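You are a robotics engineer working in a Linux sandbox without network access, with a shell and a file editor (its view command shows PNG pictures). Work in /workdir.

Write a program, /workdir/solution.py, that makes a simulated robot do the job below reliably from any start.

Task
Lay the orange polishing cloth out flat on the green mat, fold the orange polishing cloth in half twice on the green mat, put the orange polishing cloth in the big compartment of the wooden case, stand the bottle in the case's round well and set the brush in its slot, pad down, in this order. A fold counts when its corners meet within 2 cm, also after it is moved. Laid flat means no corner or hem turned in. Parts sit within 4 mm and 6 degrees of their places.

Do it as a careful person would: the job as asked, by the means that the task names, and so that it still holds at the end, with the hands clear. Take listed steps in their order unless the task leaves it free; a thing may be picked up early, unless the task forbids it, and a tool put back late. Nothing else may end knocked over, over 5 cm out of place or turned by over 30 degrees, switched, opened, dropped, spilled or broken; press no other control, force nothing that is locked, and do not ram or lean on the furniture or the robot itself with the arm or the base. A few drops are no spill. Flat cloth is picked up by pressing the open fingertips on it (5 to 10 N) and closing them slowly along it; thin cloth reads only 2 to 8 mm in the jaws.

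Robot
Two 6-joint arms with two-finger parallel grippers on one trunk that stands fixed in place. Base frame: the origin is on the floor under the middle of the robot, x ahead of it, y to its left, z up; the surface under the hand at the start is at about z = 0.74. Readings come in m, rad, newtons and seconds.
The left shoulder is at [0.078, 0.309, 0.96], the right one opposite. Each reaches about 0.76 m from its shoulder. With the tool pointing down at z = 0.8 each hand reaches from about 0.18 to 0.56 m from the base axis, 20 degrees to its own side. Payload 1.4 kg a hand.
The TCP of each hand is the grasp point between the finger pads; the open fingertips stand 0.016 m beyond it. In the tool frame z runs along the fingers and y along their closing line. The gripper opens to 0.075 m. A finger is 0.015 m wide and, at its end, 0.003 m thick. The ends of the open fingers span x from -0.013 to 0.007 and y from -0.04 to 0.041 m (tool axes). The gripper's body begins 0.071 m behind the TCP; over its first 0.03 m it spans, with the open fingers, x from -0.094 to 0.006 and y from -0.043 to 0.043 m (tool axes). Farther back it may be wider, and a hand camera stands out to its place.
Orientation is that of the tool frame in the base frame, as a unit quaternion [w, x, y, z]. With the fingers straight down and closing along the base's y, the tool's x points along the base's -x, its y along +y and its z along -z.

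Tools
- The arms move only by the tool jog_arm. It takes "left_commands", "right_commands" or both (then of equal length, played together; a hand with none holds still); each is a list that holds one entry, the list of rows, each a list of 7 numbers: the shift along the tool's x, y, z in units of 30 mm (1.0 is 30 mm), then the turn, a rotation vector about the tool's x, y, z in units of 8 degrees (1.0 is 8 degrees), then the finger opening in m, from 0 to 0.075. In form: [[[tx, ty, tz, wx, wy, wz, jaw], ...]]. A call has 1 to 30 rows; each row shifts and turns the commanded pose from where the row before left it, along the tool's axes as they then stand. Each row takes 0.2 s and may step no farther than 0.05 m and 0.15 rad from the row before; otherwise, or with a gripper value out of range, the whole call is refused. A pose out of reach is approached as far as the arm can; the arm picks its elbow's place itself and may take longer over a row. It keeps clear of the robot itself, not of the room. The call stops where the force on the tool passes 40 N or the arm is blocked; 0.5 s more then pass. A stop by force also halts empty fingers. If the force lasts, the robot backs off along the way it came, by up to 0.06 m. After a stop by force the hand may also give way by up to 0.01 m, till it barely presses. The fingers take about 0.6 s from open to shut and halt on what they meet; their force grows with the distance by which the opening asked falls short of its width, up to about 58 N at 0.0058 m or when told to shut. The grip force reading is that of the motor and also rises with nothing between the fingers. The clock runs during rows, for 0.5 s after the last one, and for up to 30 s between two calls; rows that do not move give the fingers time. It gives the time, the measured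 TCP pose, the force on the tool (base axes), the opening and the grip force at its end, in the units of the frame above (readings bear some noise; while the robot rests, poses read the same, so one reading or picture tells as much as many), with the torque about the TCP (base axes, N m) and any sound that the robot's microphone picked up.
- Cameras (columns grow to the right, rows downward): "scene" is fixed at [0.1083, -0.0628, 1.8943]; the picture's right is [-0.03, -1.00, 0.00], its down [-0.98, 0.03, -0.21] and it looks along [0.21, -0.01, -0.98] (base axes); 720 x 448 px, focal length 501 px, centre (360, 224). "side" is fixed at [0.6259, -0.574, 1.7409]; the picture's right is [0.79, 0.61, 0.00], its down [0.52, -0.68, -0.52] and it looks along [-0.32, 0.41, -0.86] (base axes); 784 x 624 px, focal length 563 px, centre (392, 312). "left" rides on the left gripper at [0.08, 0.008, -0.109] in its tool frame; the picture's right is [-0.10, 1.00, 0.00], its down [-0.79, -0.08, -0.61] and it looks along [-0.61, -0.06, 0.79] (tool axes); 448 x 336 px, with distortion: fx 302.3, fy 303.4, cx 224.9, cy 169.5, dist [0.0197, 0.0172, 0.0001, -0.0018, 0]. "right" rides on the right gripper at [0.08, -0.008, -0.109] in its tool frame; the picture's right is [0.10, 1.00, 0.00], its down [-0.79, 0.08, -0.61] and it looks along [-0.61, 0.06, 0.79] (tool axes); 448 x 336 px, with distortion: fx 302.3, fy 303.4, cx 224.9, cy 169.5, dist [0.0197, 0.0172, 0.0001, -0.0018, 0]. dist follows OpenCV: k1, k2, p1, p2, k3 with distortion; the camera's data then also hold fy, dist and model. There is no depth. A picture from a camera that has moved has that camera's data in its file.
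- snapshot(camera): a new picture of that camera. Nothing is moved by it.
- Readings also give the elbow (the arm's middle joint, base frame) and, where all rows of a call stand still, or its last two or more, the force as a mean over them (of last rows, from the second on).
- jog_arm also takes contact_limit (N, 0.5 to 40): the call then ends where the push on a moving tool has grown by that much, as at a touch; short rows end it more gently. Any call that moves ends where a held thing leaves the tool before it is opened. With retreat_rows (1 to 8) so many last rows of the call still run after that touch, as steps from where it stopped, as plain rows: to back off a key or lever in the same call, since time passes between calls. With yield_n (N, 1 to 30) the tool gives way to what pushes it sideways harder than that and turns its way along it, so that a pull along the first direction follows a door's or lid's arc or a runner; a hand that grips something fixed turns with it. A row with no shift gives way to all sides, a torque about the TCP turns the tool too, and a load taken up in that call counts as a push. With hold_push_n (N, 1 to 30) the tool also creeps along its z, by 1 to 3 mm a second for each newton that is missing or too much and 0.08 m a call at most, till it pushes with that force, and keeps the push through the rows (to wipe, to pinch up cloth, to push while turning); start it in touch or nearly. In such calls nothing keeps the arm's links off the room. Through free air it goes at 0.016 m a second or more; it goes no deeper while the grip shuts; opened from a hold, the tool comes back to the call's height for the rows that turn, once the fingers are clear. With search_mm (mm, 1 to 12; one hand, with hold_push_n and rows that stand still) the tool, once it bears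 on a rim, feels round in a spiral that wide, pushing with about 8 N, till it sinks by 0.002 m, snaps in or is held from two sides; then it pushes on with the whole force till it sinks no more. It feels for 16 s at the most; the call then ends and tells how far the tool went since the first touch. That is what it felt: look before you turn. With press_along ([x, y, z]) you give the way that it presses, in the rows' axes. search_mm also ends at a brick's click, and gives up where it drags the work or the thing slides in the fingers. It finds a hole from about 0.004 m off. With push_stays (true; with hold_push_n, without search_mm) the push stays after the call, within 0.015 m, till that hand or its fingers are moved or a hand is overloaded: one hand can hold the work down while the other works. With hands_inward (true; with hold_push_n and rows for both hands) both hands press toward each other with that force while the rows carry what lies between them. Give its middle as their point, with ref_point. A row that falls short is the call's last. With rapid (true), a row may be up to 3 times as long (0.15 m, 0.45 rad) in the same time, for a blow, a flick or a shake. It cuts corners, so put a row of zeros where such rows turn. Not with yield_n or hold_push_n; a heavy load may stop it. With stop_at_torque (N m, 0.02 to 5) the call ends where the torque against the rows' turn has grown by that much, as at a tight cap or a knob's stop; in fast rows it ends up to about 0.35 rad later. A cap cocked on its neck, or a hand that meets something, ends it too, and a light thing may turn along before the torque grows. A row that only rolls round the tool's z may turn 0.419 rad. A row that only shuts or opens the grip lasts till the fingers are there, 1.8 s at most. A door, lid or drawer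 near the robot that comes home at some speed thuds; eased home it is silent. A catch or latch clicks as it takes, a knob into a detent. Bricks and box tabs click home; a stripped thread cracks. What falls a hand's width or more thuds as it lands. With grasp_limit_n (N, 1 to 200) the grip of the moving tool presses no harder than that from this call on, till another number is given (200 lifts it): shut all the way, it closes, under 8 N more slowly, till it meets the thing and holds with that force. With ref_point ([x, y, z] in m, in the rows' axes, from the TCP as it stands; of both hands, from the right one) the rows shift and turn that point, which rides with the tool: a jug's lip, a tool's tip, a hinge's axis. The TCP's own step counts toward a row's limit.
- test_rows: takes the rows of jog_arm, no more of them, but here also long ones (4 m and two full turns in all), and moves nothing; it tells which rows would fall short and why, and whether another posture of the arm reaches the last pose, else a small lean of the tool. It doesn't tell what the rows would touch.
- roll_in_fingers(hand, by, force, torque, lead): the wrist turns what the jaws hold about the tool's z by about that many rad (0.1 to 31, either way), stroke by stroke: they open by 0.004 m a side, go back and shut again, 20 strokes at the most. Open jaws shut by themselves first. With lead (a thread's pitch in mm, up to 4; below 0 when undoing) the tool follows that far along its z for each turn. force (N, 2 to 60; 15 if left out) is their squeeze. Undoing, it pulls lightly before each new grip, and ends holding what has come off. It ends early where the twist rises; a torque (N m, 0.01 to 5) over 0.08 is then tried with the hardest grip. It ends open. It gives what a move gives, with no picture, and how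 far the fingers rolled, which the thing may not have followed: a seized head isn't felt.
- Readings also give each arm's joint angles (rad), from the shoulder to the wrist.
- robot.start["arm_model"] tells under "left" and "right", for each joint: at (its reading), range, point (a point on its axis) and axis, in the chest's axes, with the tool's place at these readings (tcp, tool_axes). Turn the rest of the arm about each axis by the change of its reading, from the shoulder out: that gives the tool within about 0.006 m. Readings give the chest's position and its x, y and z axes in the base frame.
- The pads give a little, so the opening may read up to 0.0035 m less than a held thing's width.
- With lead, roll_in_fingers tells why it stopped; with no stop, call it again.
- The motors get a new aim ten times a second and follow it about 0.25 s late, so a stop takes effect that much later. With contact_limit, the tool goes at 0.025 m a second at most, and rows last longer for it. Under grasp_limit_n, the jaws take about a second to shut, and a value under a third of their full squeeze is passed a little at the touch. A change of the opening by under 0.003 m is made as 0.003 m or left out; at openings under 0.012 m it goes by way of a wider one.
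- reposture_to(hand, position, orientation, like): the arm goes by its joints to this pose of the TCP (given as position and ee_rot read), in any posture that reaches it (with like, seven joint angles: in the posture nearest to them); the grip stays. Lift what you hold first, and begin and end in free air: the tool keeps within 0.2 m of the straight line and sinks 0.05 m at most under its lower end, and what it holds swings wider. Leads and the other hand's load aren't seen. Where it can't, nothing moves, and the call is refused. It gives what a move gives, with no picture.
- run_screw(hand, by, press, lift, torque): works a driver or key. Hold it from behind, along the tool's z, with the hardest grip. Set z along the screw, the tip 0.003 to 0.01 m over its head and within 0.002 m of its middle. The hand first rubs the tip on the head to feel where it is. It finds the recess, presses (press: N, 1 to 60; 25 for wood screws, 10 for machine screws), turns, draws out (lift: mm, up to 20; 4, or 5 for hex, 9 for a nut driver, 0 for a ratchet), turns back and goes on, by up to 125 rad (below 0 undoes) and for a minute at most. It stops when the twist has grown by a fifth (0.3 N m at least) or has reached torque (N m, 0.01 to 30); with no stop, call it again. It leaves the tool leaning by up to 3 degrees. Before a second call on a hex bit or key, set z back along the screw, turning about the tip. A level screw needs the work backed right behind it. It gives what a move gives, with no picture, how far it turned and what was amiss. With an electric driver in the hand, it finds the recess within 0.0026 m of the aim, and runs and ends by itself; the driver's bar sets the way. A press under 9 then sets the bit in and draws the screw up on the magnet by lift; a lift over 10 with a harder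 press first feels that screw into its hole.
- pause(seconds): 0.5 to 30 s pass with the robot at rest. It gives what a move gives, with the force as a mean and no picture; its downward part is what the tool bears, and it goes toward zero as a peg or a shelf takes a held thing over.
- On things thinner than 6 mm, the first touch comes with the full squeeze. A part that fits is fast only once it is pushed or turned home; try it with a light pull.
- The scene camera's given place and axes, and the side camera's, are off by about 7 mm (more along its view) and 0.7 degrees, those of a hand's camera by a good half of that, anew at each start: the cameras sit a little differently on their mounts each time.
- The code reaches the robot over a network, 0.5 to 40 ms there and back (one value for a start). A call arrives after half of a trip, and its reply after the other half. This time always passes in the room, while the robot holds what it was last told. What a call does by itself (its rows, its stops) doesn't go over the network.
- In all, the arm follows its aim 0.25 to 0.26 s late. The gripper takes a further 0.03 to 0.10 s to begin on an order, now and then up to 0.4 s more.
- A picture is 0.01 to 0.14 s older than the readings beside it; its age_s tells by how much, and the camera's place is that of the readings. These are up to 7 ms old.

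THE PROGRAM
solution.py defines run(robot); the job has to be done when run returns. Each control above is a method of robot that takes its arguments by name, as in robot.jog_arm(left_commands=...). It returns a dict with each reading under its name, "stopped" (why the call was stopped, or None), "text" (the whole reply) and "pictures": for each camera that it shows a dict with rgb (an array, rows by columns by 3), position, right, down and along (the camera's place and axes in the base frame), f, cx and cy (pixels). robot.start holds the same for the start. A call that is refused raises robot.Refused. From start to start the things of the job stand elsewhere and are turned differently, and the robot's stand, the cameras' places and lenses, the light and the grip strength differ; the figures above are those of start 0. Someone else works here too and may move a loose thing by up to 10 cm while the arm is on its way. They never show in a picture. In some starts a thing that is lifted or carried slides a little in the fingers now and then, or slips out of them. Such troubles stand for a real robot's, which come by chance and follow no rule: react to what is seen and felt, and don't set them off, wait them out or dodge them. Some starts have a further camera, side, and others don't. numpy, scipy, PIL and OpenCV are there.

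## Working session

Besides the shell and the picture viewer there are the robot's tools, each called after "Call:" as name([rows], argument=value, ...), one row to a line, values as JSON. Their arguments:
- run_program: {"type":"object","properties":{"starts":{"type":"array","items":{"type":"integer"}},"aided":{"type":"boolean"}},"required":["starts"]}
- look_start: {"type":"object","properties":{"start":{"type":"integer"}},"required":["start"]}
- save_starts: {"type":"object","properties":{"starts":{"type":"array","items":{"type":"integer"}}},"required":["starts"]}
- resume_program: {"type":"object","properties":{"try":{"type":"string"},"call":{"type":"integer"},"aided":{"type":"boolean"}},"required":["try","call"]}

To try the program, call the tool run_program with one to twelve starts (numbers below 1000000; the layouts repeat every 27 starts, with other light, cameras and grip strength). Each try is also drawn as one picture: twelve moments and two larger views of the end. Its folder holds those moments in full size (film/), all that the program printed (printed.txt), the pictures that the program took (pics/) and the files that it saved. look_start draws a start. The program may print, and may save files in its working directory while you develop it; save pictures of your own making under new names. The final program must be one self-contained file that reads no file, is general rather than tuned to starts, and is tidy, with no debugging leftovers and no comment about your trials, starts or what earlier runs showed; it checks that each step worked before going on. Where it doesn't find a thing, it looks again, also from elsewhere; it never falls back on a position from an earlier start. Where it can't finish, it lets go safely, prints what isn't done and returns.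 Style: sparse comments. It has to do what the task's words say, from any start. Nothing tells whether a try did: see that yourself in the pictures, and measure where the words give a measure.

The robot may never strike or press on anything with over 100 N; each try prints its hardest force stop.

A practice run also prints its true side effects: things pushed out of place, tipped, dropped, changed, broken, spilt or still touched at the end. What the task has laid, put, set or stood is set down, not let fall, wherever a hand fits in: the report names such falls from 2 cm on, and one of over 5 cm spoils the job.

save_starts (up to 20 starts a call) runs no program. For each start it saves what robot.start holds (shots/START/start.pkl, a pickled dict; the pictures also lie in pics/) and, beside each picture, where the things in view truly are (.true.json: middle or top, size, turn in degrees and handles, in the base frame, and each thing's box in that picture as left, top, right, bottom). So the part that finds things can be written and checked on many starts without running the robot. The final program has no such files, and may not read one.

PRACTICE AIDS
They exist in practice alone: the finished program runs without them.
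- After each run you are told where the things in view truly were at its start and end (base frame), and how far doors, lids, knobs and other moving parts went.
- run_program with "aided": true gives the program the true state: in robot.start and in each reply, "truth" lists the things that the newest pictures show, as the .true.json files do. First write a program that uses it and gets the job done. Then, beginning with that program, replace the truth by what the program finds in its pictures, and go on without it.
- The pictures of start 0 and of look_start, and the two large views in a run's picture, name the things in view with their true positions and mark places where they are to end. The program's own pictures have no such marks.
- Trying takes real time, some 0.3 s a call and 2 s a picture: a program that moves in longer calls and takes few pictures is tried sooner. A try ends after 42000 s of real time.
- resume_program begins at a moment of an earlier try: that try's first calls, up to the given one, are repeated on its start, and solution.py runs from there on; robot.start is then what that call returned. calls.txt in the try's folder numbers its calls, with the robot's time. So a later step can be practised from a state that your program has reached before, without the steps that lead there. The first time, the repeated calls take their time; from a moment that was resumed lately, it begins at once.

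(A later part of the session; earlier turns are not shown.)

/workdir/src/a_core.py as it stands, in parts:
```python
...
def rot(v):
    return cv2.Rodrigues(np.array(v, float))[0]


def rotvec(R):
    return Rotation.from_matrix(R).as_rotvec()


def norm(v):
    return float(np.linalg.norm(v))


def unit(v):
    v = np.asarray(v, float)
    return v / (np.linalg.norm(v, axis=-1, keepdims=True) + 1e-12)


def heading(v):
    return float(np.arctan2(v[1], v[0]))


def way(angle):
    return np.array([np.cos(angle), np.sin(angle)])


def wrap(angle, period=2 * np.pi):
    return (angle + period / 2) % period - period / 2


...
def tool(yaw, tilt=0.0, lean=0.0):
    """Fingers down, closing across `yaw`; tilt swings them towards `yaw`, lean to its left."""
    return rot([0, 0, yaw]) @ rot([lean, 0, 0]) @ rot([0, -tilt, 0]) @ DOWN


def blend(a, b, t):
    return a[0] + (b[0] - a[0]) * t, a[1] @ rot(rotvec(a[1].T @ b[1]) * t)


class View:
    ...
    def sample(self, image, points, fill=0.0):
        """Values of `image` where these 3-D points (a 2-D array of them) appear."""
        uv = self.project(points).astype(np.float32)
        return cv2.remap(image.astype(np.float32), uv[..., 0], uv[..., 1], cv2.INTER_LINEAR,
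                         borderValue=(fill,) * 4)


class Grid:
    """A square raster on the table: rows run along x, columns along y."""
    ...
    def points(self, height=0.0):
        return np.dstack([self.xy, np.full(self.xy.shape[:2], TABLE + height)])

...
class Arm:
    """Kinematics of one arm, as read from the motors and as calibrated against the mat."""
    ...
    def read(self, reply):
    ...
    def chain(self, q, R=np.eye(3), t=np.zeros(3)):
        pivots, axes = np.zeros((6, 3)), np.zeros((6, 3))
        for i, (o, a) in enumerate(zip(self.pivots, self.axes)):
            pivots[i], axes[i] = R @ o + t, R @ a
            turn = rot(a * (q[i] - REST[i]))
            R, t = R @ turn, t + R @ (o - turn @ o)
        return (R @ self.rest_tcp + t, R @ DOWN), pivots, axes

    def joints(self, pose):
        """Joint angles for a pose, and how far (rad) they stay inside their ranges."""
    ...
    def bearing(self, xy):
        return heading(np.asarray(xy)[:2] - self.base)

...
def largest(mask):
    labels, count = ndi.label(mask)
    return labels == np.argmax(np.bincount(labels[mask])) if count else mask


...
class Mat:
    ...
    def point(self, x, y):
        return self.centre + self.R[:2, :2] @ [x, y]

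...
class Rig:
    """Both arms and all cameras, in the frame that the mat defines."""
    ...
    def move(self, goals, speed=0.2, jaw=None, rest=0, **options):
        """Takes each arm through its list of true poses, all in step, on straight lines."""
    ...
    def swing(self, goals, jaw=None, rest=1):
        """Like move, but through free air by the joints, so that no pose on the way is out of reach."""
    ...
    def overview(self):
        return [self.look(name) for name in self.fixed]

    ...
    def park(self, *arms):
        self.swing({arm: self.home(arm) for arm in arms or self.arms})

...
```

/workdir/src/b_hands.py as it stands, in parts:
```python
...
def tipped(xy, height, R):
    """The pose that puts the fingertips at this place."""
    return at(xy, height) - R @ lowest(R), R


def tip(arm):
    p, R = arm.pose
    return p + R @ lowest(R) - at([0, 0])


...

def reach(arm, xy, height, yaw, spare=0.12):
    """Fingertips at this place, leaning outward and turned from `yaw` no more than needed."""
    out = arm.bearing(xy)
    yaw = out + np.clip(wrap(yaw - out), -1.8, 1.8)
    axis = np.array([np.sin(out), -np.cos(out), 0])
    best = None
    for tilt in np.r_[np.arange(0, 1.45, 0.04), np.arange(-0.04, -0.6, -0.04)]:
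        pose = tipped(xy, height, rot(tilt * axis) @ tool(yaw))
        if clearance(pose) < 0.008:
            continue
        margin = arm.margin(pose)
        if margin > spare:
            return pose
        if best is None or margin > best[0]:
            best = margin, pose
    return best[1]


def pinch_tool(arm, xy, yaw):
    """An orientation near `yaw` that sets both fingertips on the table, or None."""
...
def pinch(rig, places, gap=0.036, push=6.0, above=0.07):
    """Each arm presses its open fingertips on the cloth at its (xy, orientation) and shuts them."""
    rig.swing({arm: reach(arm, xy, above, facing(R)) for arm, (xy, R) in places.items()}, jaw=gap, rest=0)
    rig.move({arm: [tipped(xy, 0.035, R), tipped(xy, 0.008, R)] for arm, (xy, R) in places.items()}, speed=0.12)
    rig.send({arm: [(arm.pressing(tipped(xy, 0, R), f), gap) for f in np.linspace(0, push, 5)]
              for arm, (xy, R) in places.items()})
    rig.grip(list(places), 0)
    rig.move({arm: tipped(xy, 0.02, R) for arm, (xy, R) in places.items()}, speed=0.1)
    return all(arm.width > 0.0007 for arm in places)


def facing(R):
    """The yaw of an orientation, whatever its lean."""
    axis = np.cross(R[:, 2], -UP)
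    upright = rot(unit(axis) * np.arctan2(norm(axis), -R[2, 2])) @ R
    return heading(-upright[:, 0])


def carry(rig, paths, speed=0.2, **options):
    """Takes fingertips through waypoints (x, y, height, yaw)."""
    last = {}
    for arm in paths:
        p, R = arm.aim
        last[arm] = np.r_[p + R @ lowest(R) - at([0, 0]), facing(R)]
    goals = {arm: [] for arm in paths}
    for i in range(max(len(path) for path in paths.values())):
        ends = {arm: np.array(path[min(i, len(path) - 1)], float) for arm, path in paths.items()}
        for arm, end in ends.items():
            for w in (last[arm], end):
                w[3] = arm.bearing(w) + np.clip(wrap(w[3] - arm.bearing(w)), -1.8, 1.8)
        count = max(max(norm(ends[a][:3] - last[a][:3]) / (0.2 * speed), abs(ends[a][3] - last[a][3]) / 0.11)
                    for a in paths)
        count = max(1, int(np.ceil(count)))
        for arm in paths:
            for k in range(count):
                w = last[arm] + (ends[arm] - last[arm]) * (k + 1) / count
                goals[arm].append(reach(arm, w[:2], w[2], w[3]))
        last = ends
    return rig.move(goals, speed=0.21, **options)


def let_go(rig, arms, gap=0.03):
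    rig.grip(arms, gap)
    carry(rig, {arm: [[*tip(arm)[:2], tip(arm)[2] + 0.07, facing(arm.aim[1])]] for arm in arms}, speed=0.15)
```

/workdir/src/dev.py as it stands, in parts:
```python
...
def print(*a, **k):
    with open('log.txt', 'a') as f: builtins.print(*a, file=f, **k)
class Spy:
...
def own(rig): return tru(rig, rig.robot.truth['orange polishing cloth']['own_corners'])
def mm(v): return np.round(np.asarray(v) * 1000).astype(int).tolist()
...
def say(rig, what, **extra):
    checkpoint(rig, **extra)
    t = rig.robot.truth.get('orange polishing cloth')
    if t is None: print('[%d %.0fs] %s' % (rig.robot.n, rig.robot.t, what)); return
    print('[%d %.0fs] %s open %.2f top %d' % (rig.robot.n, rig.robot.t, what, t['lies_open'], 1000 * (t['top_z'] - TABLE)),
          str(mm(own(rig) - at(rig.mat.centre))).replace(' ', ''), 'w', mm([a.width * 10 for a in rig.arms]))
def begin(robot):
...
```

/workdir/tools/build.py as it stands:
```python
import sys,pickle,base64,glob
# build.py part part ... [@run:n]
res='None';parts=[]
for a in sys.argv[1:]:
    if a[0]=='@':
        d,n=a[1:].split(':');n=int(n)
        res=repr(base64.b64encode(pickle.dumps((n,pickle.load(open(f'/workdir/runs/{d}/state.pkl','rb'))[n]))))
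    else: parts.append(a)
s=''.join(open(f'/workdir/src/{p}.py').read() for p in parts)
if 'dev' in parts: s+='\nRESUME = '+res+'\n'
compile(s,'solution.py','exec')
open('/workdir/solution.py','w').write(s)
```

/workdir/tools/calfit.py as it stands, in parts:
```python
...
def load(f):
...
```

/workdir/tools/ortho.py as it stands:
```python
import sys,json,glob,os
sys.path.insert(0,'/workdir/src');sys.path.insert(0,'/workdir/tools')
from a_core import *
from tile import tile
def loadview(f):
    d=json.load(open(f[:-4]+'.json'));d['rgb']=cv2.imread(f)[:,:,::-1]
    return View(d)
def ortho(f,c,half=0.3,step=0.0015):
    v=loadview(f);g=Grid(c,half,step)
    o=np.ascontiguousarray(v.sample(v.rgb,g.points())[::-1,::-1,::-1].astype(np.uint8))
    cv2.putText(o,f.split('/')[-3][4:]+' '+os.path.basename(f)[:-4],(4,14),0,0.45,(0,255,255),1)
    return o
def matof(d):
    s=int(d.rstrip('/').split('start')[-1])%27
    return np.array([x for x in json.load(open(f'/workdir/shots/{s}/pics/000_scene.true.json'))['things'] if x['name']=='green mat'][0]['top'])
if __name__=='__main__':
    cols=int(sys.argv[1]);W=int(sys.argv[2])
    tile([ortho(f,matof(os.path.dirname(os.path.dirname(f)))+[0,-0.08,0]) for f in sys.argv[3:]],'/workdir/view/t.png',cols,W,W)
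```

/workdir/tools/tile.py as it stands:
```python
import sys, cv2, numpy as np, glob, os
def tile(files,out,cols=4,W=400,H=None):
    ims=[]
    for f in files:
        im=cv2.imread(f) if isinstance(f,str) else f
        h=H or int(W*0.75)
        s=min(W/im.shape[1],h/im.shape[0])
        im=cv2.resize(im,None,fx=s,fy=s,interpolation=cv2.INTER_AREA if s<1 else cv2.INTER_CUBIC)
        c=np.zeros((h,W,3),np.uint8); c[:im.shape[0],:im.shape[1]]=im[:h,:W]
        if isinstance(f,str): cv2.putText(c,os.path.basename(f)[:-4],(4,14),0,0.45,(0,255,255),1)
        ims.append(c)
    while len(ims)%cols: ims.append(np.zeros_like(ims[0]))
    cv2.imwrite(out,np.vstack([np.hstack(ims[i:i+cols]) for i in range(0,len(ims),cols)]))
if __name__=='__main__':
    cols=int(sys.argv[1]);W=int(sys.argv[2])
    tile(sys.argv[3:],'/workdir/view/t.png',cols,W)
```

View /workdir/runs/009_start6/film.png

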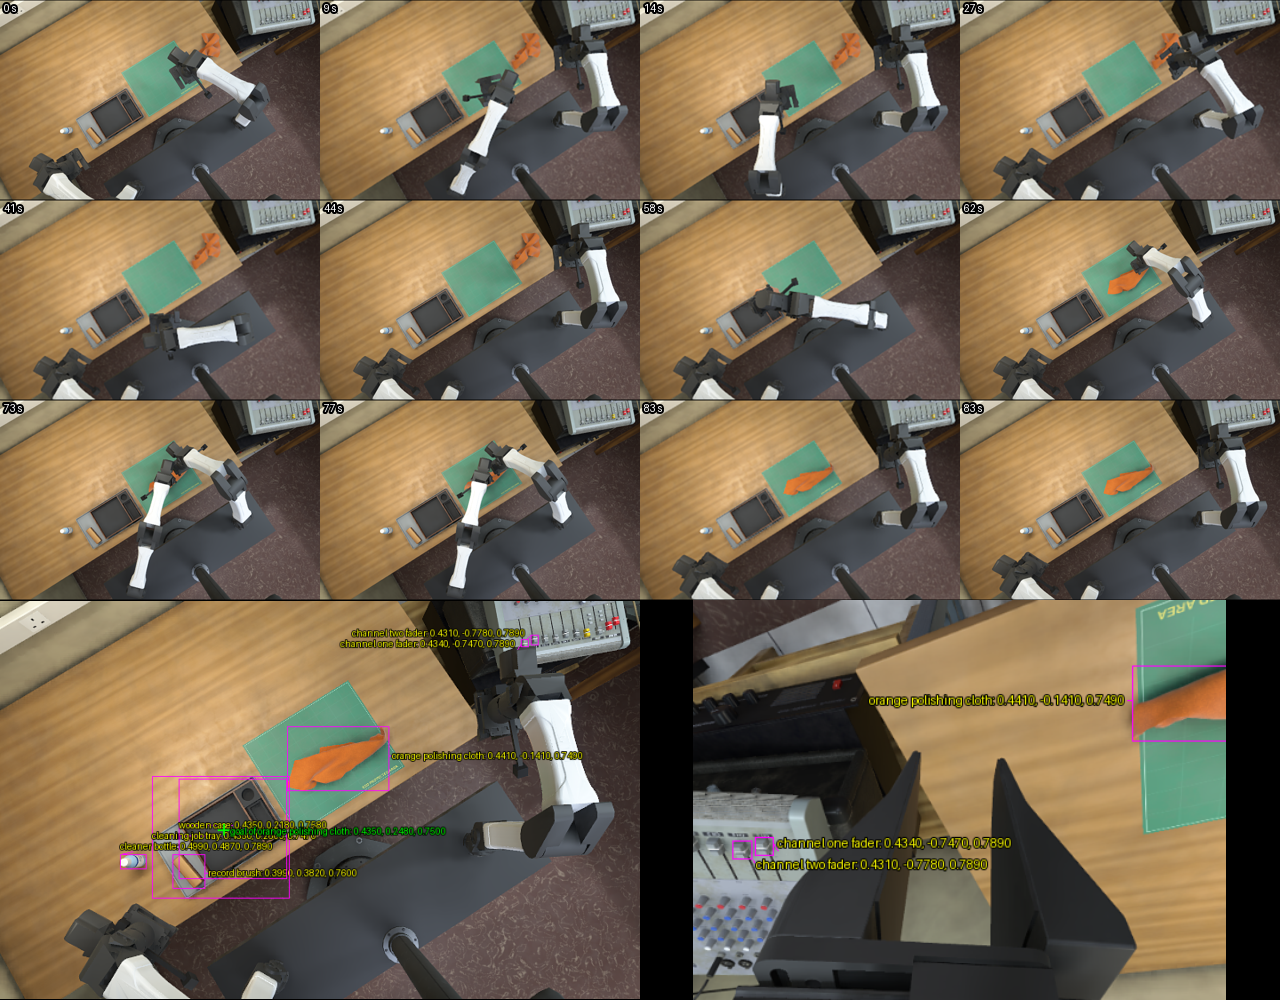

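```bash
cd /workdir && cat > src/exp5.py <<'E'
import re
def rows_to(arm, poses):
    out = []; p0, R0 = arm.command
    for p, R in poses:
        out.append([*(R0.T @ (p - p0) / 0.03), *(np.degrees(rotvec(R0.T @ R)) / 8), 0.03]); p0, R0 = p, R
    return [[[float(x) for x in r] for r in out]]
def run(robot):
    rig = Rig(Spy(robot)); L, R = rig.left, rig.right
    rig.swing({L: (np.array([0.40, 0.17, 0.84]), tool(0)), R: (np.array([0.40, -0.17, 0.84]), tool(0))})
    rng = np.random.default_rng(0); data = []
    cases = [(yl, yr, le, 0.0, 0.0, 0, 0) for le in (0, 0.3) for yl, yr in [(0, 0), (-0.4, 0.4), (-0.8, 0.8), (-1.57, 1.57), (0.4, -0.4), (0.8, -0.8), (1.2, -1.2), (0.8, 0.8), (0, 1.57), (0, -1.2)]]
    cases += [(*rng.uniform(-1.5, 1.5, 2), rng.uniform(0, 0.5), rng.uniform(-0.1, 0.1), rng.uniform(-0.04, 0.04), *rng.uniform(0, 0.4, 2)) for _ in range(150)]
    for i, (yl, yr, le, dx, dz, tl, tr) in enumerate(cases):
        ds = np.linspace(0.32, 0.03, 30)
        pl = [(np.array([0.40 + dx, d / 2, 0.84 + dz]), rot([-le, -tl, 0]) @ tool(yl)) for d in ds]
        pr = [(np.array([0.40 - dx, -d / 2, 0.84 - dz]), rot([le, -tr, 0]) @ tool(yr)) for d in ds]
        r = robot.test_rows(left_commands=rows_to(L, pl), right_commands=rows_to(R, pr))
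        if i in (0, 3): print(r.keys(), r['text'])
        k = [int(x) for x in re.findall(r'row (\d+)[^;)]*other arm', r['text'])]
        if i < 20: print(np.round([yl, yr, le], 2), ds[min(k) - 1] if k else r['text'][:200])
        data.append((pl, pr, r['text']))
    pickle.dump(data, open('probe.pkl', 'wb'))
E
python3 tools/build.py a_core b_hands dev exp5
```

```text
(no output)
```

Call:
run_program(starts=[6], aided=true)

```text
start 6: the program ran to its end; ended at 8 s after 171 calls; force stops 0; side effects: none; picture: runs/010_start6/film.png
truly, at the start (base frame, m): orange polishing cloth middle [0.467, -0.399, 0.757], its own corners [[0.415, -0.306, 0.741], [0.476, -0.368, 0.741], [0.572, -0.44, 0.741], [0.403, -0.442, 0.741]], 30% lying open; green mat top [0.475, -0.105, 0.74], turned -90.0 degrees; big compartment of the wooden case top [0.435, 0.248, 0.75], turned -90.0 degrees; cleaner bottle middle [0.499, 0.487, 0.789], turned 25.0 degrees; record brush middle [0.399, 0.382, 0.76], turned -81.0 degrees; cleaning job tray middle [0.435, 0.26, 0.747], turned -90.0 degrees; wooden case middle [0.435, 0.218, 0.758], turned -90.0 degrees
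truly, at the end (base frame, m): orange polishing cloth middle [0.467, -0.399, 0.757], its own corners [[0.415, -0.306, 0.741], [0.476, -0.368, 0.741], [0.572, -0.44, 0.741], [0.403, -0.442, 0.741]], 30% lying open; green mat top [0.475, -0.105, 0.74], turned -90.0 degrees; big compartment of the wooden case top [0.435, 0.248, 0.75], turned -90.0 degrees; cleaner bottle middle [0.499, 0.487, 0.789], turned 25.0 degrees; record brush middle [0.399, 0.382, 0.76], turned -81.0 degrees; wooden case middle [0.435, 0.218, 0.758], turned -90.0 degrees; cleaning job tray middle [0.435, 0.26, 0.747], turned -90.0 degrees
```

```bash
cd /workdir && cut -c1-700 runs/010_start6/log.txt
```

```text
dict_keys(['stopped', 'text', 'right hand would fall short', 'truth', 'pictures']) right hand would fall short: row 19 (row 19: the arm would meet the other arm; short by 0.005 m and 0.0 rad; another posture of the arm reaches the last pose)
[0 0 0] 0.13999999999999996
[-0.4  0.4  0. ] every row is in reach
[-0.8  0.8  0. ] every row is in reach
dict_keys(['stopped', 'text', 'every row is in reach', 'truth', 'pictures']) every row is in reach
[-1.57  1.57  0.  ] every row is in reach
[ 0.4 -0.4  0. ] every row is in reach
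[ 0.8 -0.8  0. ] 0.07999999999999996
[ 1.2 -1.2  0. ] every row is in reach
[0.8 0.8 0. ] 0.13999999999999996
[0.   1.57 0.  ] every row is in reach
[ 0.  -1.2  0. ] every row is in reach
[0.  0.  0.3] every row is in reach
[-0.4  0.4  0.3] every row is in reach
[-0.8  0.8  0.3] every row is in reach
[-1.57  1.57  0.3 ] every row is in reach
[ 0.4 -0.4  0.3] every row is in reach
[ 0.8 -0.8  0.3] every row is in reach
[ 1.2 -1.2  0.3] every row is in reach
[0.8 0.8 0.3] every row is in reach
[0.   1.57 0.3 ] 0.05999999999999994
[ 0.  -1.2  0.3] every row is in reach
```

```bash
cd /workdir && cat > src/exp5.py <<'E'
import re
def rows_to(arm, poses):
    out = []; p0, R0 = arm.command
    for p, R in poses:
        out.append([*(R0.T @ (p - p0) / 0.03), *(np.degrees(rotvec(R0.T @ R)) / 8), 0.03]); p0, R0 = p, R
    return [[[float(x) for x in r] for r in out]]
def run(robot):
    rig = Rig(Spy(robot)); L, R = rig.left, rig.right
    rig.swing({L: (np.array([0.35, 0.3, 0.86]), tool(0))}, jaw=0.03)
    rng = np.random.default_rng(0); data = []
    for yr, lr in [(0, 0), (0.8, 0), (1.57, 0), (-0.8, 0), (-1.2, 0), (0, 0.35), (1.57, 0.35), (-0.8, 0.35)]:
        pr = (np.array([0.42, -0.08, 0.84]), rot([lr, 0, 0]) @ tool(yr))
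        rig.swing({R: pr}, jaw=0.0)
        out = []
        for i in range(40):
            if i < 10: yl, le = [0, -0.8, -1.57, 0.8, 1.2][i % 5], 0.35 * (i // 5); a = np.pi / 2; dz = 0; tl = 0
            else: yl, le, a, dz, tl = rng.uniform(-1.9, 1.3), rng.uniform(0, 0.5), rng.uniform(0.8, 2.7), rng.uniform(-0.05, 0.05), rng.uniform(0, 0.3)
            ds = np.linspace(0.32, 0.03, 30)
            pl = [(pr[0] + [*(way(a) * d), dz], rot([-le, -tl, 0]) @ tool(yl)) for d in ds]
            r = robot.test_rows(left_commands=rows_to(L, pl))
            k = [int(x) for x in re.findall(r'row (\d+)[^;)]*other arm', r['text'])]
            if i < 10: out.append(int(round(100 * ds[min(k) - 1])) if k else r['text'][:12])
            data.append((pl, R.reading, r['text']))
        print(yr, lr, out)
    pickle.dump(data, open('probe.pkl', 'wb'))
E
python3 tools/build.py a_core b_hands dev exp5
```

```text
(no output)
```

Call:
run_program(starts=[6], aided=true)

```text
start 6: the program ran to its end; ended at 31 s after 329 calls; force stops 0; side effects: none; picture: runs/011_start6/film.png
truly, at the start (base frame, m): orange polishing cloth middle [0.467, -0.399, 0.757], its own corners [[0.415, -0.306, 0.741], [0.476, -0.368, 0.741], [0.572, -0.44, 0.741], [0.403, -0.442, 0.741]], 30% lying open; green mat top [0.475, -0.105, 0.74], turned -90.0 degrees; big compartment of the wooden case top [0.435, 0.248, 0.75], turned -90.0 degrees; cleaner bottle middle [0.499, 0.487, 0.789], turned 25.0 degrees; record brush middle [0.399, 0.382, 0.76], turned -81.0 degrees; cleaning job tray middle [0.435, 0.26, 0.747], turned -90.0 degrees; wooden case middle [0.435, 0.218, 0.758], turned -90.0 degrees
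truly, at the end (base frame, m): orange polishing cloth middle [0.467, -0.399, 0.757], its own corners [[0.415, -0.306, 0.741], [0.476, -0.368, 0.741], [0.572, -0.44, 0.741], [0.403, -0.442, 0.741]], 30% lying open; green mat top [0.475, -0.105, 0.74], turned -90.0 degrees; big compartment of the wooden case top [0.435, 0.248, 0.75], turned -90.0 degrees; cleaner bottle middle [0.499, 0.487, 0.789], turned 25.0 degrees; record brush middle [0.399, 0.382, 0.76], turned -81.0 degrees; cleaning job tray middle [0.435, 0.26, 0.747], turned -90.0 degrees; wooden case middle [0.435, 0.218, 0.758], turned -90.0 degrees
```

```bash
cd /workdir && cut -c1-700 runs/011_start6/log.txt
```

```text
0 0 [14, 16, 15, 10, 8, 8, 10, 9, 4, 'every row is']
0.8 0 [16, 20, 20, 14, 12, 10, 14, 14, 8, 7]
1.57 0 [16, 20, 22, 13, 13, 10, 14, 16, 8, 8]
-0.8 0 [10, 13, 13, 7, 5, 5, 7, 7, 'every row is', 'every row is']
-1.2 0 [9, 13, 14, 7, 5, 3, 7, 7, 'every row is', 'every row is']
0 0.35 [7, 10, 10, 3, 'every row is', 'every row is', 4, 4, 'every row is', 'every row is']
1.57 0.35 [10, 14, 16, 8, 8, 4, 8, 10, 'every row is', 3]
-0.8 0.35 ['left hand wo', 7, 7, 'every row is', 'every row is', 'every row is', 'every row is', 'every row is', 'every row is', 'every row is']
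```

```bash
cd /workdir && cat > tools/colfit.py <<'E'
import sys,pickle,re
sys.path.insert(0,'/workdir/src')
from a_core import *
d=pickle.load(open('/workdir/shots/6/start.pkl','rb'))
L,R=Arm('left',d),Arm('right',d)
data=pickle.load(open('/workdir/runs/011_start6/probe.pkl','rb'))
B=[];F=[]
for pl,pr,t in data:
    k=[int(x) for x in re.findall(r'row (\d+)[^;)]*other arm',t)]
    if k and min(k)>1 and L.joints(pl[min(k)-1])[1]>0:
        k=min(k)-1;B.append((blend(pl[k-1],pl[k],0.5),pr))
    elif 'every' in t: F.append((pl[-1],pr))
print(len(B),len(F))
def frames(arm,poses):
    P=np.array([p for p,_ in poses]);Rm=np.array([r for _,r in poses])
    O=np.array([arm.chain(arm.joints(p)[0])[1] for p in poses]);return P,Rm,O
fl=frames(L,[b[0] for b in B+F]);fr=frames(R,[b[1] for b in B+F])
x0=np.array([0,0,0.0,0.015, -0.02,0,-0.05,0.03, -0.07,0,-0.09,0.04, -0.02,0,-0.09,0.04, -0.044,0,-0.14,0.04, 0.08,0,-0.11,0.03, -0.044,0,-0.2,0.04, 0.04,0.04])
def sph(f,x):
    P,Rm,O=f;s=x[:28].reshape(7,4).copy();s[:,1]=0
    C=P[:,None]+np.einsum('nij,kj->nki',Rm,s[:,:3])
    return np.concatenate([C,O[:,3:4],(O[:,2:3]+O[:,3:4])/2],1),np.r_[s[:,3],x[28:]]
def gap(x):
    a,ra=sph(fl,x);b,rb=sph(fr,x)
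    return (np.linalg.norm(a[:,:,None]-b[:,None],axis=3)-ra[:,None]-rb).min((1,2))
def res(x):
    g=gap(x);return np.r_[g[:len(B)],np.minimum(g[len(B):],0),0.1*(x-x0)]
print(np.percentile(gap(x0)[:len(B)],[0,5,50,95,100]))
x=least_squares(res,x0).x
np.set_printoptions(precision=3,suppress=True)
print(x[:28].reshape(7,4),x[28:]);g=gap(x);print(np.percentile(g[:len(B)],[0,5,50,95,100]),g[len(B):].min())
E
python3 tools/colfit.py
```

```text
187 49
[-0.05819447 -0.03968028 -0.01016725  0.02898609  0.06141616]
[[-0.011  0.    -0.037  0.027]
 [-0.017 -0.    -0.055  0.02 ]
 [-0.046  0.    -0.167  0.065]
 [-0.043 -0.    -0.185  0.067]
 [-0.052 -0.    -0.229  0.064]
 [ 0.132 -0.    -0.2   -0.033]
 [-0.097  0.    -0.152  0.016]] [0.053 0.041]
[-0.02  -0.01  -0.     0.013  0.022] -0.004603912567860927
```

```bash
cd /workdir && python3 - <<'E'
s=open('src/b_hands.py').read()
s=s.replace('''def reach(arm, xy, height, yaw, spare=0.12):''','''def reach(arm, xy, height, yaw, least=0.0, spare=0.12):''')
s=s.replace("np.r_[np.arange(0, 1.45, 0.04), np.arange(-0.04, -0.6, -0.04)]","np.r_[np.arange(least, 1.45, 0.04), np.arange(least - 0.04, -0.6, -0.04)]")
s=s.replace("def carry(rig, paths, speed=0.2, **options):","def carry(rig, paths, speed=0.2, least=0.3, **options):")
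s=s.replace("goals[arm].append(reach(arm, w[:2], w[2], w[3]))","goals[arm].append(reach(arm, w[:2], w[2], w[3], least))")
s=s.replace('''    rig.swing({arm: reach(arm, xy, above, facing(R)) for arm, (xy, R) in places.items()}, jaw=gap, rest=0)
    rig.move({arm: [tipped(xy, 0.035, R), tipped(xy, 0.008, R)] for arm, (xy, R) in places.items()}, speed=0.12)
''','''    rig.swing({arm: reach(arm, xy, above, facing(R)) for arm, (xy, R) in places.items()}, jaw=gap, rest=0)
    if not rig.move({arm: [tipped(xy, 0.035, R), tipped(xy, 0.008, R)] for arm, (xy, R) in places.items()}, speed=0.12):
        return False
''')
open('src/b_hands.py','w').write(s)
s=open('src/dev.py').read()
s+='''def run(robot):
    try: main(robot)
    except Exception:
        import traceback; print(traceback.format_exc()[-1500:])
def orange(rgb):
    im = cv2.GaussianBlur(rgb.astype(np.float32), (0, 0), 0.8)
    return (im[..., 0] - im[..., 1]) / (im.sum(2) + 10) > 0.2
def sil(rig, views=None):
    g = Grid(rig.mat.point(0, -0.1), 0.45, 0.002)
    v = (views or rig.overview())[0]
    return g, v.sample(orange(v.rgb), g.points(0.002)) > 0.5
def inward(g, m, c, r=0.03):
    k = m & (np.linalg.norm(g.xy - c[:2], axis=2) < r)
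    return unit(g.xy[k].mean(0) - c[:2])
def near_yaw(arm, xy, yaw, want=None):
    want = arm.bearing(xy) if want is None else want
    return want + wrap(yaw - want, np.pi)
def take(rig, arm, xy, yaw):
    R = pinch_tool(arm, xy, yaw)
    ok = pinch(rig, {arm: (xy, R)})
    print('   pinch', arm.side, mm(xy - rig.mat.centre), 'yaw %.2f->%.2f' % (yaw, facing(R)), ok, arm.width)
    return facing(R)
def outline(g, m):
    cont = max(cv2.findContours(largest(m).astype(np.uint8), cv2.RETR_EXTERNAL, cv2.CHAIN_APPROX_NONE)[0], key=len)[:, 0, ::-1]
    return g.xy[cont[:, 0], cont[:, 1]]
'''
open('src/dev.py','w').write(s)
E
cat > src/exp4.py <<'E'
def main(robot):
    rig = begin(robot); M = rig.mat.point
    Rr, Ll = rig.right, rig.left
    g, m = sil(rig)
    c = own(rig)[2]; pts = outline(g, m)
    ring = pts[np.abs(np.linalg.norm(pts - c[:2], axis=1) - 0.065) < 0.003]
    Q = ring[np.argmin(np.linalg.norm(ring - Rr.base, axis=1))]
    Q = Q + 0.018 * inward(g, m, Q)
    take(rig, Rr, Q, Rr.bearing(Q))
    say(rig, 'Q')
    x0 = min(0.0, 0.46 - rig.mat.centre[0])
    yc = np.clip(-0.02 - rig.mat.centre[1], -0.05, 0.03)
    carry(rig, {Rr: [[*M(x0, -0.25), 0.3, 0.0], [*M(x0, yc + 0.17), 0.35, 0]]}, rest=3)
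    carry(rig, {Rr: [[*M(x0, yc - 0.21), 0.02, 0]]}, speed=0.15)
    g, m = sil(rig); say(rig, 'kite')
    O = own(rig); k = np.argmax(np.linalg.norm(O[:, :2] - tip(Rr)[:2], axis=1)); C = O[k]
    b = inward(g, m, C); P = C[:2] + b * 0.022
    span = norm(P - tip(Rr)[:2])
    yl = take(rig, Ll, P, near_yaw(Ll, P, heading(b) + np.pi / 2))
    say(rig, 'C%d span %.3f' % (k, span))
    xs = -0.16
    def both(x, h, span, y=yc):
        return {Ll: [[*M(x, y + span / 2), h, 0]], Rr: [[*M(x, y - span / 2), h, 0]]}
    carry(rig, both(xs + 0.06, 0.26, span), rest=3)
    rig.overview(); say(rig, 'hang2')
    for k in range(7):
        carry(rig, both(xs + 0.06, 0.26, span + 0.01 * k), rest=2)
        now = norm(tip(Ll) - tip(Rr))
        print('   span cmd %.3f is %.3f' % (span + 0.01 * k, now), Ll.force, Rr.force, Ll.width, Rr.width)
        if now < span + 0.01 * k - 0.02: break
    span = now - 0.005
    rig.overview(); say(rig, 'taut')
    carry(rig, both(xs, 0.22, span))
    carry(rig, both(xs + 0.24, 0.02, span), speed=0.15)
    rig.overview(); say(rig, 'laid2')
    let_go(rig, [Rr]); rig.park(Rr)
    g, m = sil(rig); say(rig, 'free2')
E
python3 tools/build.py a_core b_hands dev exp4
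```

```text
(no output)
```

Call:
run_program(starts=[6,8,13,9], aided=true)

```text
start 6: the program ran to its end; ended at 91 s after 74 calls; force stops 0; side effects: care cloth is still touched; picture: runs/012_start6/film.png
truly, at the start (base frame, m): orange polishing cloth middle [0.467, -0.399, 0.757], its own corners [[0.415, -0.306, 0.741], [0.476, -0.368, 0.741], [0.572, -0.44, 0.741], [0.403, -0.442, 0.741]], 30% lying open; green mat top [0.475, -0.105, 0.74], turned -90.0 degrees; big compartment of the wooden case top [0.435, 0.248, 0.75], turned -90.0 degrees; cleaner bottle middle [0.499, 0.487, 0.789], turned 25.0 degrees; record brush middle [0.399, 0.382, 0.76], turned -81.0 degrees; cleaning job tray middle [0.435, 0.26, 0.747], turned -90.0 degrees; wooden case middle [0.435, 0.218, 0.758], turned -90.0 degrees
truly, at the end (base frame, m): orange polishing cloth middle [0.518, -0.114, 0.747], its own corners [[0.358, -0.085, 0.741], [0.559, 0.019, 0.763], [0.532, -0.17, 0.741], [0.471, -0.21, 0.744]], 63% lying open; green mat top [0.475, -0.105, 0.74], turned -90.0 degrees; big compartment of the wooden case top [0.435, 0.248, 0.75], turned -90.0 degrees; cleaner bottle middle [0.499, 0.487, 0.789], turned 25.0 degrees; record brush middle [0.399, 0.382, 0.76], turned -81.0 degrees; wooden case middle [0.435, 0.218, 0.758], turned -90.0 degrees; cleaning job tray middle [0.435, 0.26, 0.747], turned -90.0 degrees; channel one fader middle [0.434, -0.747, 0.789], slid to 0.0 (shut 0.0, open 0.07); channel two fader middle [0.431, -0.778, 0.789], slid to 0.008 (shut 0.0, open 0.07)
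truly, parts that move: channel one fader slides from 0 (shut) to 70 (open) mm: 0 at the start, 0 to 0 on the way, 0 at the end; channel two fader slides from 0 (shut) to 70 (open) mm: 8 at the start, 8 to 8 on the way, 8 at the end; channel three fader slides from 0 (shut) to 70 (open) mm: 4 at the start, 4 to 4 on the way, 4 at the end; channel four fader slides from 0 (shut) to 70 (open) mm: 0 at the start, 0 to 0 on the way, 0 at the end; channel five fader slides from 0 (shut) to 70 (open) mm: 8 at the start, 8 to 8 on the way, 8 at the end

start 8: the program ran to its end; ended at 88 s after 68 calls; force stops 0; side effects: care cloth is still touched; picture: runs/012_start8/film.png
truly, at the start (base frame, m): orange polishing cloth middle [0.462, -0.385, 0.754], its own corners [[0.44, -0.281, 0.741], [0.469, -0.356, 0.741], [0.56, -0.476, 0.741], [0.374, -0.395, 0.741]], 35% lying open; green mat top [0.425, -0.055, 0.74], turned -90.0 degrees; big compartment of the wooden case top [0.385, 0.298, 0.75], turned -90.0 degrees; cleaner bottle middle [0.453, 0.543, 0.789], turned -13.0 degrees; record brush middle [0.349, 0.432, 0.76], turned -81.0 degrees; cleaning job tray middle [0.385, 0.31, 0.747], turned -90.0 degrees; wooden case middle [0.385, 0.268, 0.758], turned -90.0 degrees
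truly, at the end (base frame, m): orange polishing cloth middle [0.485, -0.012, 0.75], its own corners [[0.428, 0.058, 0.746], [0.479, 0.023, 0.741], [0.56, -0.146, 0.741], [0.336, -0.034, 0.741]], 58% lying open; green mat top [0.425, -0.055, 0.74], turned -90.0 degrees; big compartment of the wooden case top [0.385, 0.298, 0.75], turned -90.0 degrees; cleaner bottle middle [0.453, 0.543, 0.789], turned -13.0 degrees; record brush middle [0.349, 0.432, 0.76], turned -81.0 degrees; wooden case middle [0.385, 0.268, 0.758], turned -90.0 degrees; cleaning job tray middle [0.385, 0.31, 0.747], turned -90.0 degrees; channel one fader middle [0.384, -0.697, 0.789], slid to 0.0 (shut 0.0, open 0.07); channel two fader middle [0.381, -0.728, 0.789], slid to 0.008 (shut 0.0, open 0.07); channel three fader middle [0.366, -0.755, 0.789], slid to 0.004 (shut 0.0, open 0.07); channel four fader middle [0.351, -0.781, 0.789], slid to 0.0 (shut 0.0, open 0.07); channel five fader middle [0.347, -0.812, 0.789], slid to 0.008 (shut 0.0, open 0.07)
truly, parts that move: channel one fader slides from 0 (shut) to 70 (open) mm: 0 at the start, 0 to 0 on the way, 0 at the end; channel two fader slides from 0 (shut) to 70 (open) mm: 8 at the start, 8 to 8 on the way, 8 at the end; channel three fader slides from 0 (shut) to 70 (open) mm: 4 at the start, 4 to 4 on the way, 4 at the end; channel four fader slides from 0 (shut) to 70 (open) mm: 0 at the start, 0 to 0 on the way, 0 at the end; channel five fader slides from 0 (shut) to 70 (open) mm: 8 at the start, 8 to 8 on the way, 8 at the end; channel six fader slides from 0 (shut) to 70 (open) mm: 4 at the start, 4 to 4 on the way, 4 at the end

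start 13: the program ran to its end; ended at 94 s after 74 calls; force stops 0; side effects: care cloth is still touched; picture: runs/012_start13/film.png
truly, at the start (base frame, m): orange polishing cloth middle [0.448, -0.372, 0.758], its own corners [[0.405, -0.262, 0.741], [0.452, -0.32, 0.741], [0.543, -0.42, 0.741], [0.399, -0.419, 0.741]], 26% lying open; green mat top [0.475, -0.105, 0.74], turned -90.0 degrees; big compartment of the wooden case top [0.435, 0.248, 0.75], turned -90.0 degrees; cleaner bottle middle [0.532, 0.465, 0.789], turned -112.0 degrees; record brush middle [0.399, 0.382, 0.76], turned -81.0 degrees; cleaning job tray middle [0.435, 0.26, 0.747], turned -90.0 degrees; wooden case middle [0.435, 0.218, 0.758], turned -90.0 degrees
truly, at the end (base frame, m): orange polishing cloth middle [0.552, -0.092, 0.752], its own corners [[0.563, 0.011, 0.774], [0.56, 0.023, 0.757], [0.542, -0.121, 0.746], [0.482, -0.16, 0.741]], 40% lying open; green mat top [0.475, -0.105, 0.74], turned -90.0 degrees; big compartment of the wooden case top [0.435, 0.248, 0.75], turned -90.0 degrees; cleaner bottle middle [0.532, 0.465, 0.789], turned -112.0 degrees; record brush middle [0.399, 0.382, 0.76], turned -81.0 degrees; wooden case middle [0.435, 0.218, 0.758], turned -90.0 degrees; cleaning job tray middle [0.435, 0.26, 0.747], turned -90.0 degrees; channel one fader middle [0.434, -0.747, 0.789], slid to 0.0 (shut 0.0, open 0.07); channel two fader middle [0.431, -0.778, 0.789], slid to 0.008 (shut 0.0, open 0.07); channel three fader middle [0.416, -0.805, 0.789], slid to 0.004 (shut 0.0, open 0.07)
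truly, parts that move: channel one fader slides from 0 (shut) to 70 (open) mm: 0 at the start, 0 to 0 on the way, 0 at the end; channel two fader slides from 0 (shut) to 70 (open) mm: 8 at the start, 8 to 8 on the way, 8 at the end; channel three fader slides from 0 (shut) to 70 (open) mm: 4 at the start, 4 to 4 on the way, 4 at the end; channel four fader slides from 0 (shut) to 70 (open) mm: 0 at the start, 0 to 0 on the way, 0 at the end

start 9: the program ran to its end; ended at 94 s after 74 calls; force stops 0; side effects: none; picture: runs/012_start9/film.png
truly, at the start (base frame, m): orange polishing cloth middle [0.479, -0.374, 0.756], its own corners [[0.497, -0.263, 0.741], [0.505, -0.345, 0.741], [0.541, -0.465, 0.741], [0.406, -0.353, 0.741]], 30% lying open; green mat top [0.525, -0.105, 0.74], turned -90.0 degrees; big compartment of the wooden case top [0.485, 0.248, 0.75], turned -90.0 degrees; cleaner bottle middle [0.486, 0.496, 0.789], turned -94.0 degrees; record brush middle [0.449, 0.382, 0.76], turned -81.0 degrees; cleaning job tray middle [0.485, 0.26, 0.747], turned -90.0 degrees; wooden case middle [0.485, 0.218, 0.758], turned -90.0 degrees
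truly, at the end (base frame, m): orange polishing cloth middle [0.505, -0.165, 0.755], its own corners [[0.459, -0.16, 0.741], [0.411, -0.155, 0.771], [0.581, -0.173, 0.741], [0.463, -0.149, 0.757]], 21% lying open; green mat top [0.525, -0.105, 0.74], turned -90.0 degrees; big compartment of the wooden case top [0.485, 0.248, 0.75], turned -90.0 degrees; cleaner bottle middle [0.486, 0.496, 0.789], turned -94.0 degrees; record brush middle [0.449, 0.382, 0.76], turned -81.0 degrees; wooden case middle [0.485, 0.218, 0.758], turned -90.0 degrees; cleaning job tray middle [0.485, 0.26, 0.747], turned -90.0 degrees; channel one fader middle [0.484, -0.748, 0.789], slid to 0.0 (shut 0.0, open 0.07); channel two fader middle [0.481, -0.778, 0.789], slid to 0.008 (shut 0.0, open 0.07)
truly, parts that move: channel one fader slides from 0 (shut) to 70 (open) mm: 0 at the start, 0 to 0 on the way, 0 at the end; channel two fader slides from 0 (shut) to 70 (open) mm: 8 at the start, 8 to 8 on the way, 8 at the end; channel three fader slides from 0 (shut) to 70 (open) mm: 4 at the start, 4 to 4 on the way, 4 at the end; channel four fader slides from 0 (shut) to 70 (open) mm: 0 at the start, 0 to 0 on the way, 0 at the end; channel five fader slides from 0 (shut) to 70 (open) mm: 8 at the start, 8 to 8 on the way, 8 at the end
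```

```bash
cd /workdir && cat runs/012_start{6,8}/log.txt | cut -c1-200; for s in 6 8 13 9; do ls runs/012_start$s/pics/*_side.png | tail -5 | sed -n '1p;3p;4p'; ls runs/012_start$s/pics/*_scene.png | tail -1; done > /tmp/l; python3 tools/ortho.py 4 300 $(cat /tmp/l)
```

```text
[37 44s] cal open 0.30 top 51 [[-60,-201,1],[1,-263,1],[97,-335,1],[-72,-337,1]] w [749, 749]
   pinch right [19, -337] yaw -0.31->-0.31 True 0.0018
[44 52s] Q open 0.30 top 45 [[-65,-197,1],[1,-264,1],[96,-342,1],[-70,-388,1]] w [749, 18]
[48 61s] kite open 0.37 top 38 [[-69,-38,1],[-1,13,1],[70,-97,6],[-37,-120,1]] w [749, 18]
   pinch left [-7, -8] yaw -0.25->-0.25 True 0.0018
[53 71s] C1 span 0.172 open 0.36 top 38 [[-70,-34,1],[-2,-12,17],[65,-95,1],[-39,-121,1]] w [18, 18]
[56 74s] hang2 open 0.33 top 270 [[-120,21,83],[-95,115,254],[-44,-33,172],[-114,-82,158]] w [18, 18]
   span cmd 0.172 is 0.172 [ 0.7  -0.68  0.38] [ 0.02 -0.13 -0.54] 0.0018 0.0018
   span cmd 0.182 is 0.178 [ 1.5  -1.54  0.77] [1.27 0.61 0.82] 0.0018 0.0018
   span cmd 0.192 is 0.187 [ 1.51 -1.98  1.01] [1.54 0.89 0.81] 0.0018 0.0018
   span cmd 0.202 is 0.193 [ 1.29 -1.86  0.74] [1.49 1.42 0.8 ] 0.0018 0.0018
   span cmd 0.212 is 0.198 [ 1.75 -2.91  1.07] [1.48 2.28 0.58] 0.0018 0.0018
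   span cmd 0.222 is 0.202 [ 1.76 -3.08  0.71] [1.43 2.87 0.53] 0.0018 0.0018
   span cmd 0.232 is 0.205 [ 2.19 -4.36  1.16] [1.68 3.15 0.68] 0.0018 0.0018
[65 82s] taut open 0.34 top 274 [[-132,26,95],[-94,129,259],[-49,-70,168],[-113,-94,161]] w [18, 18]
[69 85s] laid2 open 0.61 top 38 [[-117,20,1],[85,122,23],[54,-71,2],[-4,-104,7]] w [18, 18]
[74 90s] free2 open 0.63 top 37 [[-117,20,1],[84,124,23],[57,-65,1],[-4,-105,4]] w [18, 299]
[37 47s] cal open 0.35 top 49 [[15,-226,1],[44,-301,1],[135,-421,1],[-51,-340,1]] w [750, 750]
   pinch right [78, -382] yaw -0.29->-0.29 True 0.0019
[44 55s] Q open 0.33 top 48 [[15,-226,1],[44,-301,1],[134,-400,1],[-52,-341,1]] w [750, 19]
[48 64s] kite open 0.33 top 45 [[-70,31,3],[59,-36,1],[69,-185,31],[-16,20,1]] w [750, 19]
   pinch left [-77, 10] yaw -0.33->-0.33 True 0.0019
[53 74s] C0 span 0.202 open 0.33 top 45 [[-76,36,2],[56,-26,1],[69,-186,31],[5,19,3]] w [19, 19]
[56 77s] hang2 open 0.14 top 288 [[-152,152,203],[-64,68,192],[-25,-58,273],[-76,13,66]] w [19, 19]
   span cmd 0.202 is 0.177 [-0.9  -2.64 -0.72] [0.51 1.96 0.19] 0.0019 0.0019
[59 78s] taut open 0.14 top 288 [[-151,152,203],[-65,68,192],[-25,-58,273],[-75,12,66]] w [19, 19]
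[63 82s] laid2 open 0.54 top 54 [[3,112,5],[53,76,1],[127,-85,38],[-91,20,1]] w [19, 19]
[68 88s] free2 open 0.58 top 53 [[3,113,6],[54,78,1],[135,-91,1],[-89,21,1]] w [15, 298]
```

View /workdir/view/t.png

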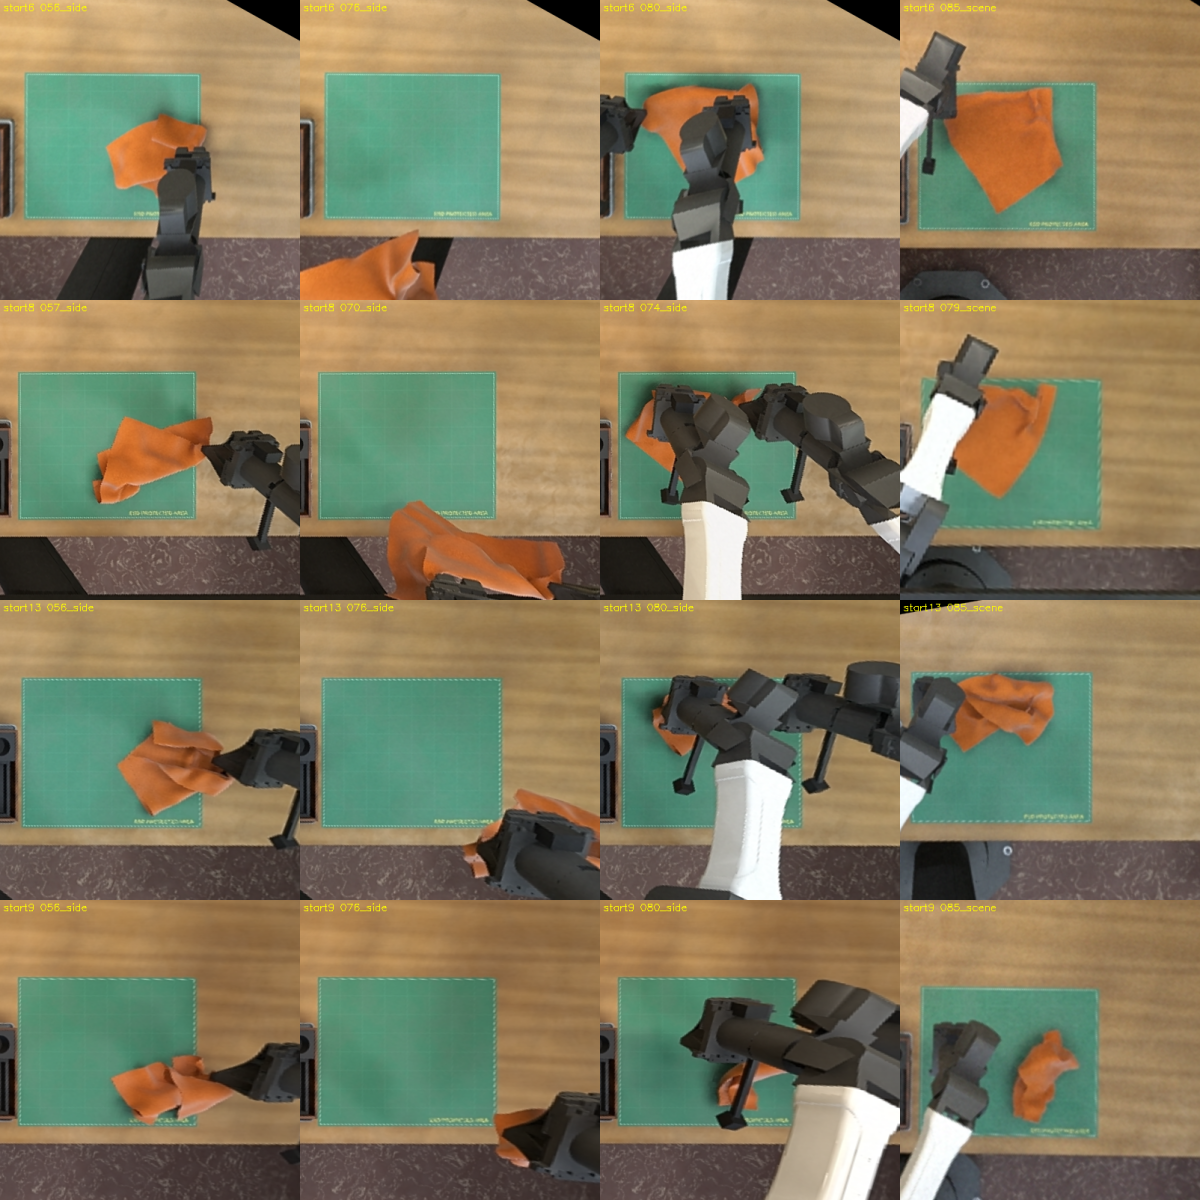

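```bash
cd /workdir && cat runs/012_start{13,9}/log.txt | cut -c1-200 | grep -v -e cal -e 'span cmd 0.1'; python3 tools/tile.py 3 440 $(ls runs/012_start{13,8,6}/pics/*_side.png | grep -e 076 -e 8/pics/070)
```

```text
   pinch right [-3, -306] yaw -0.25->-0.25 True 0.002
[44 54s] Q open 0.25 top 53 [[-43,-157,8],[-24,-214,1],[64,-304,1],[-78,-314,1]] w [749, 20]
[48 63s] kite open 0.38 top 56 [[-11,-31,3],[-24,-11,1],[65,-81,1],[-65,-192,1]] w [749, 20]
   pinch left [-27, -33] yaw -0.15->-0.15 True 0.0017
[53 74s] C1 span 0.146 open 0.40 top 54 [[-21,-33,27],[-20,-18,11],[82,-93,1],[-64,-191,1]] w [17, 20]
[56 77s] hang2 open 0.32 top 290 [[-90,103,267],[-97,114,248],[-64,-40,164],[-157,-47,212]] w [17, 20]
   span cmd 0.206 is 0.181 [ 0.07 -3.5   0.39] [1.35 3.22 0.28] 0.0017 0.002
[65 85s] taut open 0.35 top 290 [[-92,118,271],[-98,129,250],[-61,-53,167],[-147,-47,215]] w [17, 20]
[69 89s] laid2 open 0.37 top 57 [[88,116,34],[85,127,15],[64,-22,11],[7,-57,2]] w [17, 20]
[74 94s] free2 open 0.40 top 38 [[88,116,34],[85,128,17],[67,-16,6],[7,-55,1]] w [17, 300]
   pinch right [-50, -321] yaw -0.30->-0.30 True 0.0026
[44 55s] Q open 0.25 top 48 [[-24,-165,1],[-22,-240,1],[-10,-365,1],[-120,-260,1]] w [751, 26]
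[48 65s] kite open 0.28 top 52 [[-53,-7,1],[-148,-87,2],[-12,-128,3],[-138,-139,1]] w [751, 26]
   pinch left [-60, -27] yaw -0.34->-0.34 False 0.0
[53 75s] C0 span 0.151 open 0.29 top 51 [[-59,-3,1],[-148,-87,2],[-12,-128,3],[-141,-142,1]] w [0, 26]
[56 78s] hang2 open 0.13 top 286 [[-105,-33,96],[-188,-59,128],[-64,-37,193],[-171,-47,202]] w [0, 26]
   span cmd 0.201 is 0.198 [ 2.57 -1.44  0.78] [0.66 0.13 0.04] 0.0 0.0026
   span cmd 0.211 is 0.209 [ 2.07 -1.31  0.84] [1.38 0.49 0.8 ] 0.0 0.0026
[65 86s] taut open 0.14 top 284 [[-104,-59,93],[-189,-83,125],[-64,-68,190],[-170,-76,199]] w [0, 26]
   ! 67 left hand out of reach, approached as far as the arm can: row 8 (row 8: the arm can't take that pose from this posture; short by 0.02 m and 0.035 rad)
[69 89s] laid2 open 0.17 top 101 [[-67,-53,1],[-109,-55,39],[50,-67,8],[-59,-60,21]] w [0, 26]
[74 94s] free2 open 0.21 top 52 [[-66,-54,1],[-114,-49,31],[55,-68,1],[-62,-44,17]] w [0, 296]
```

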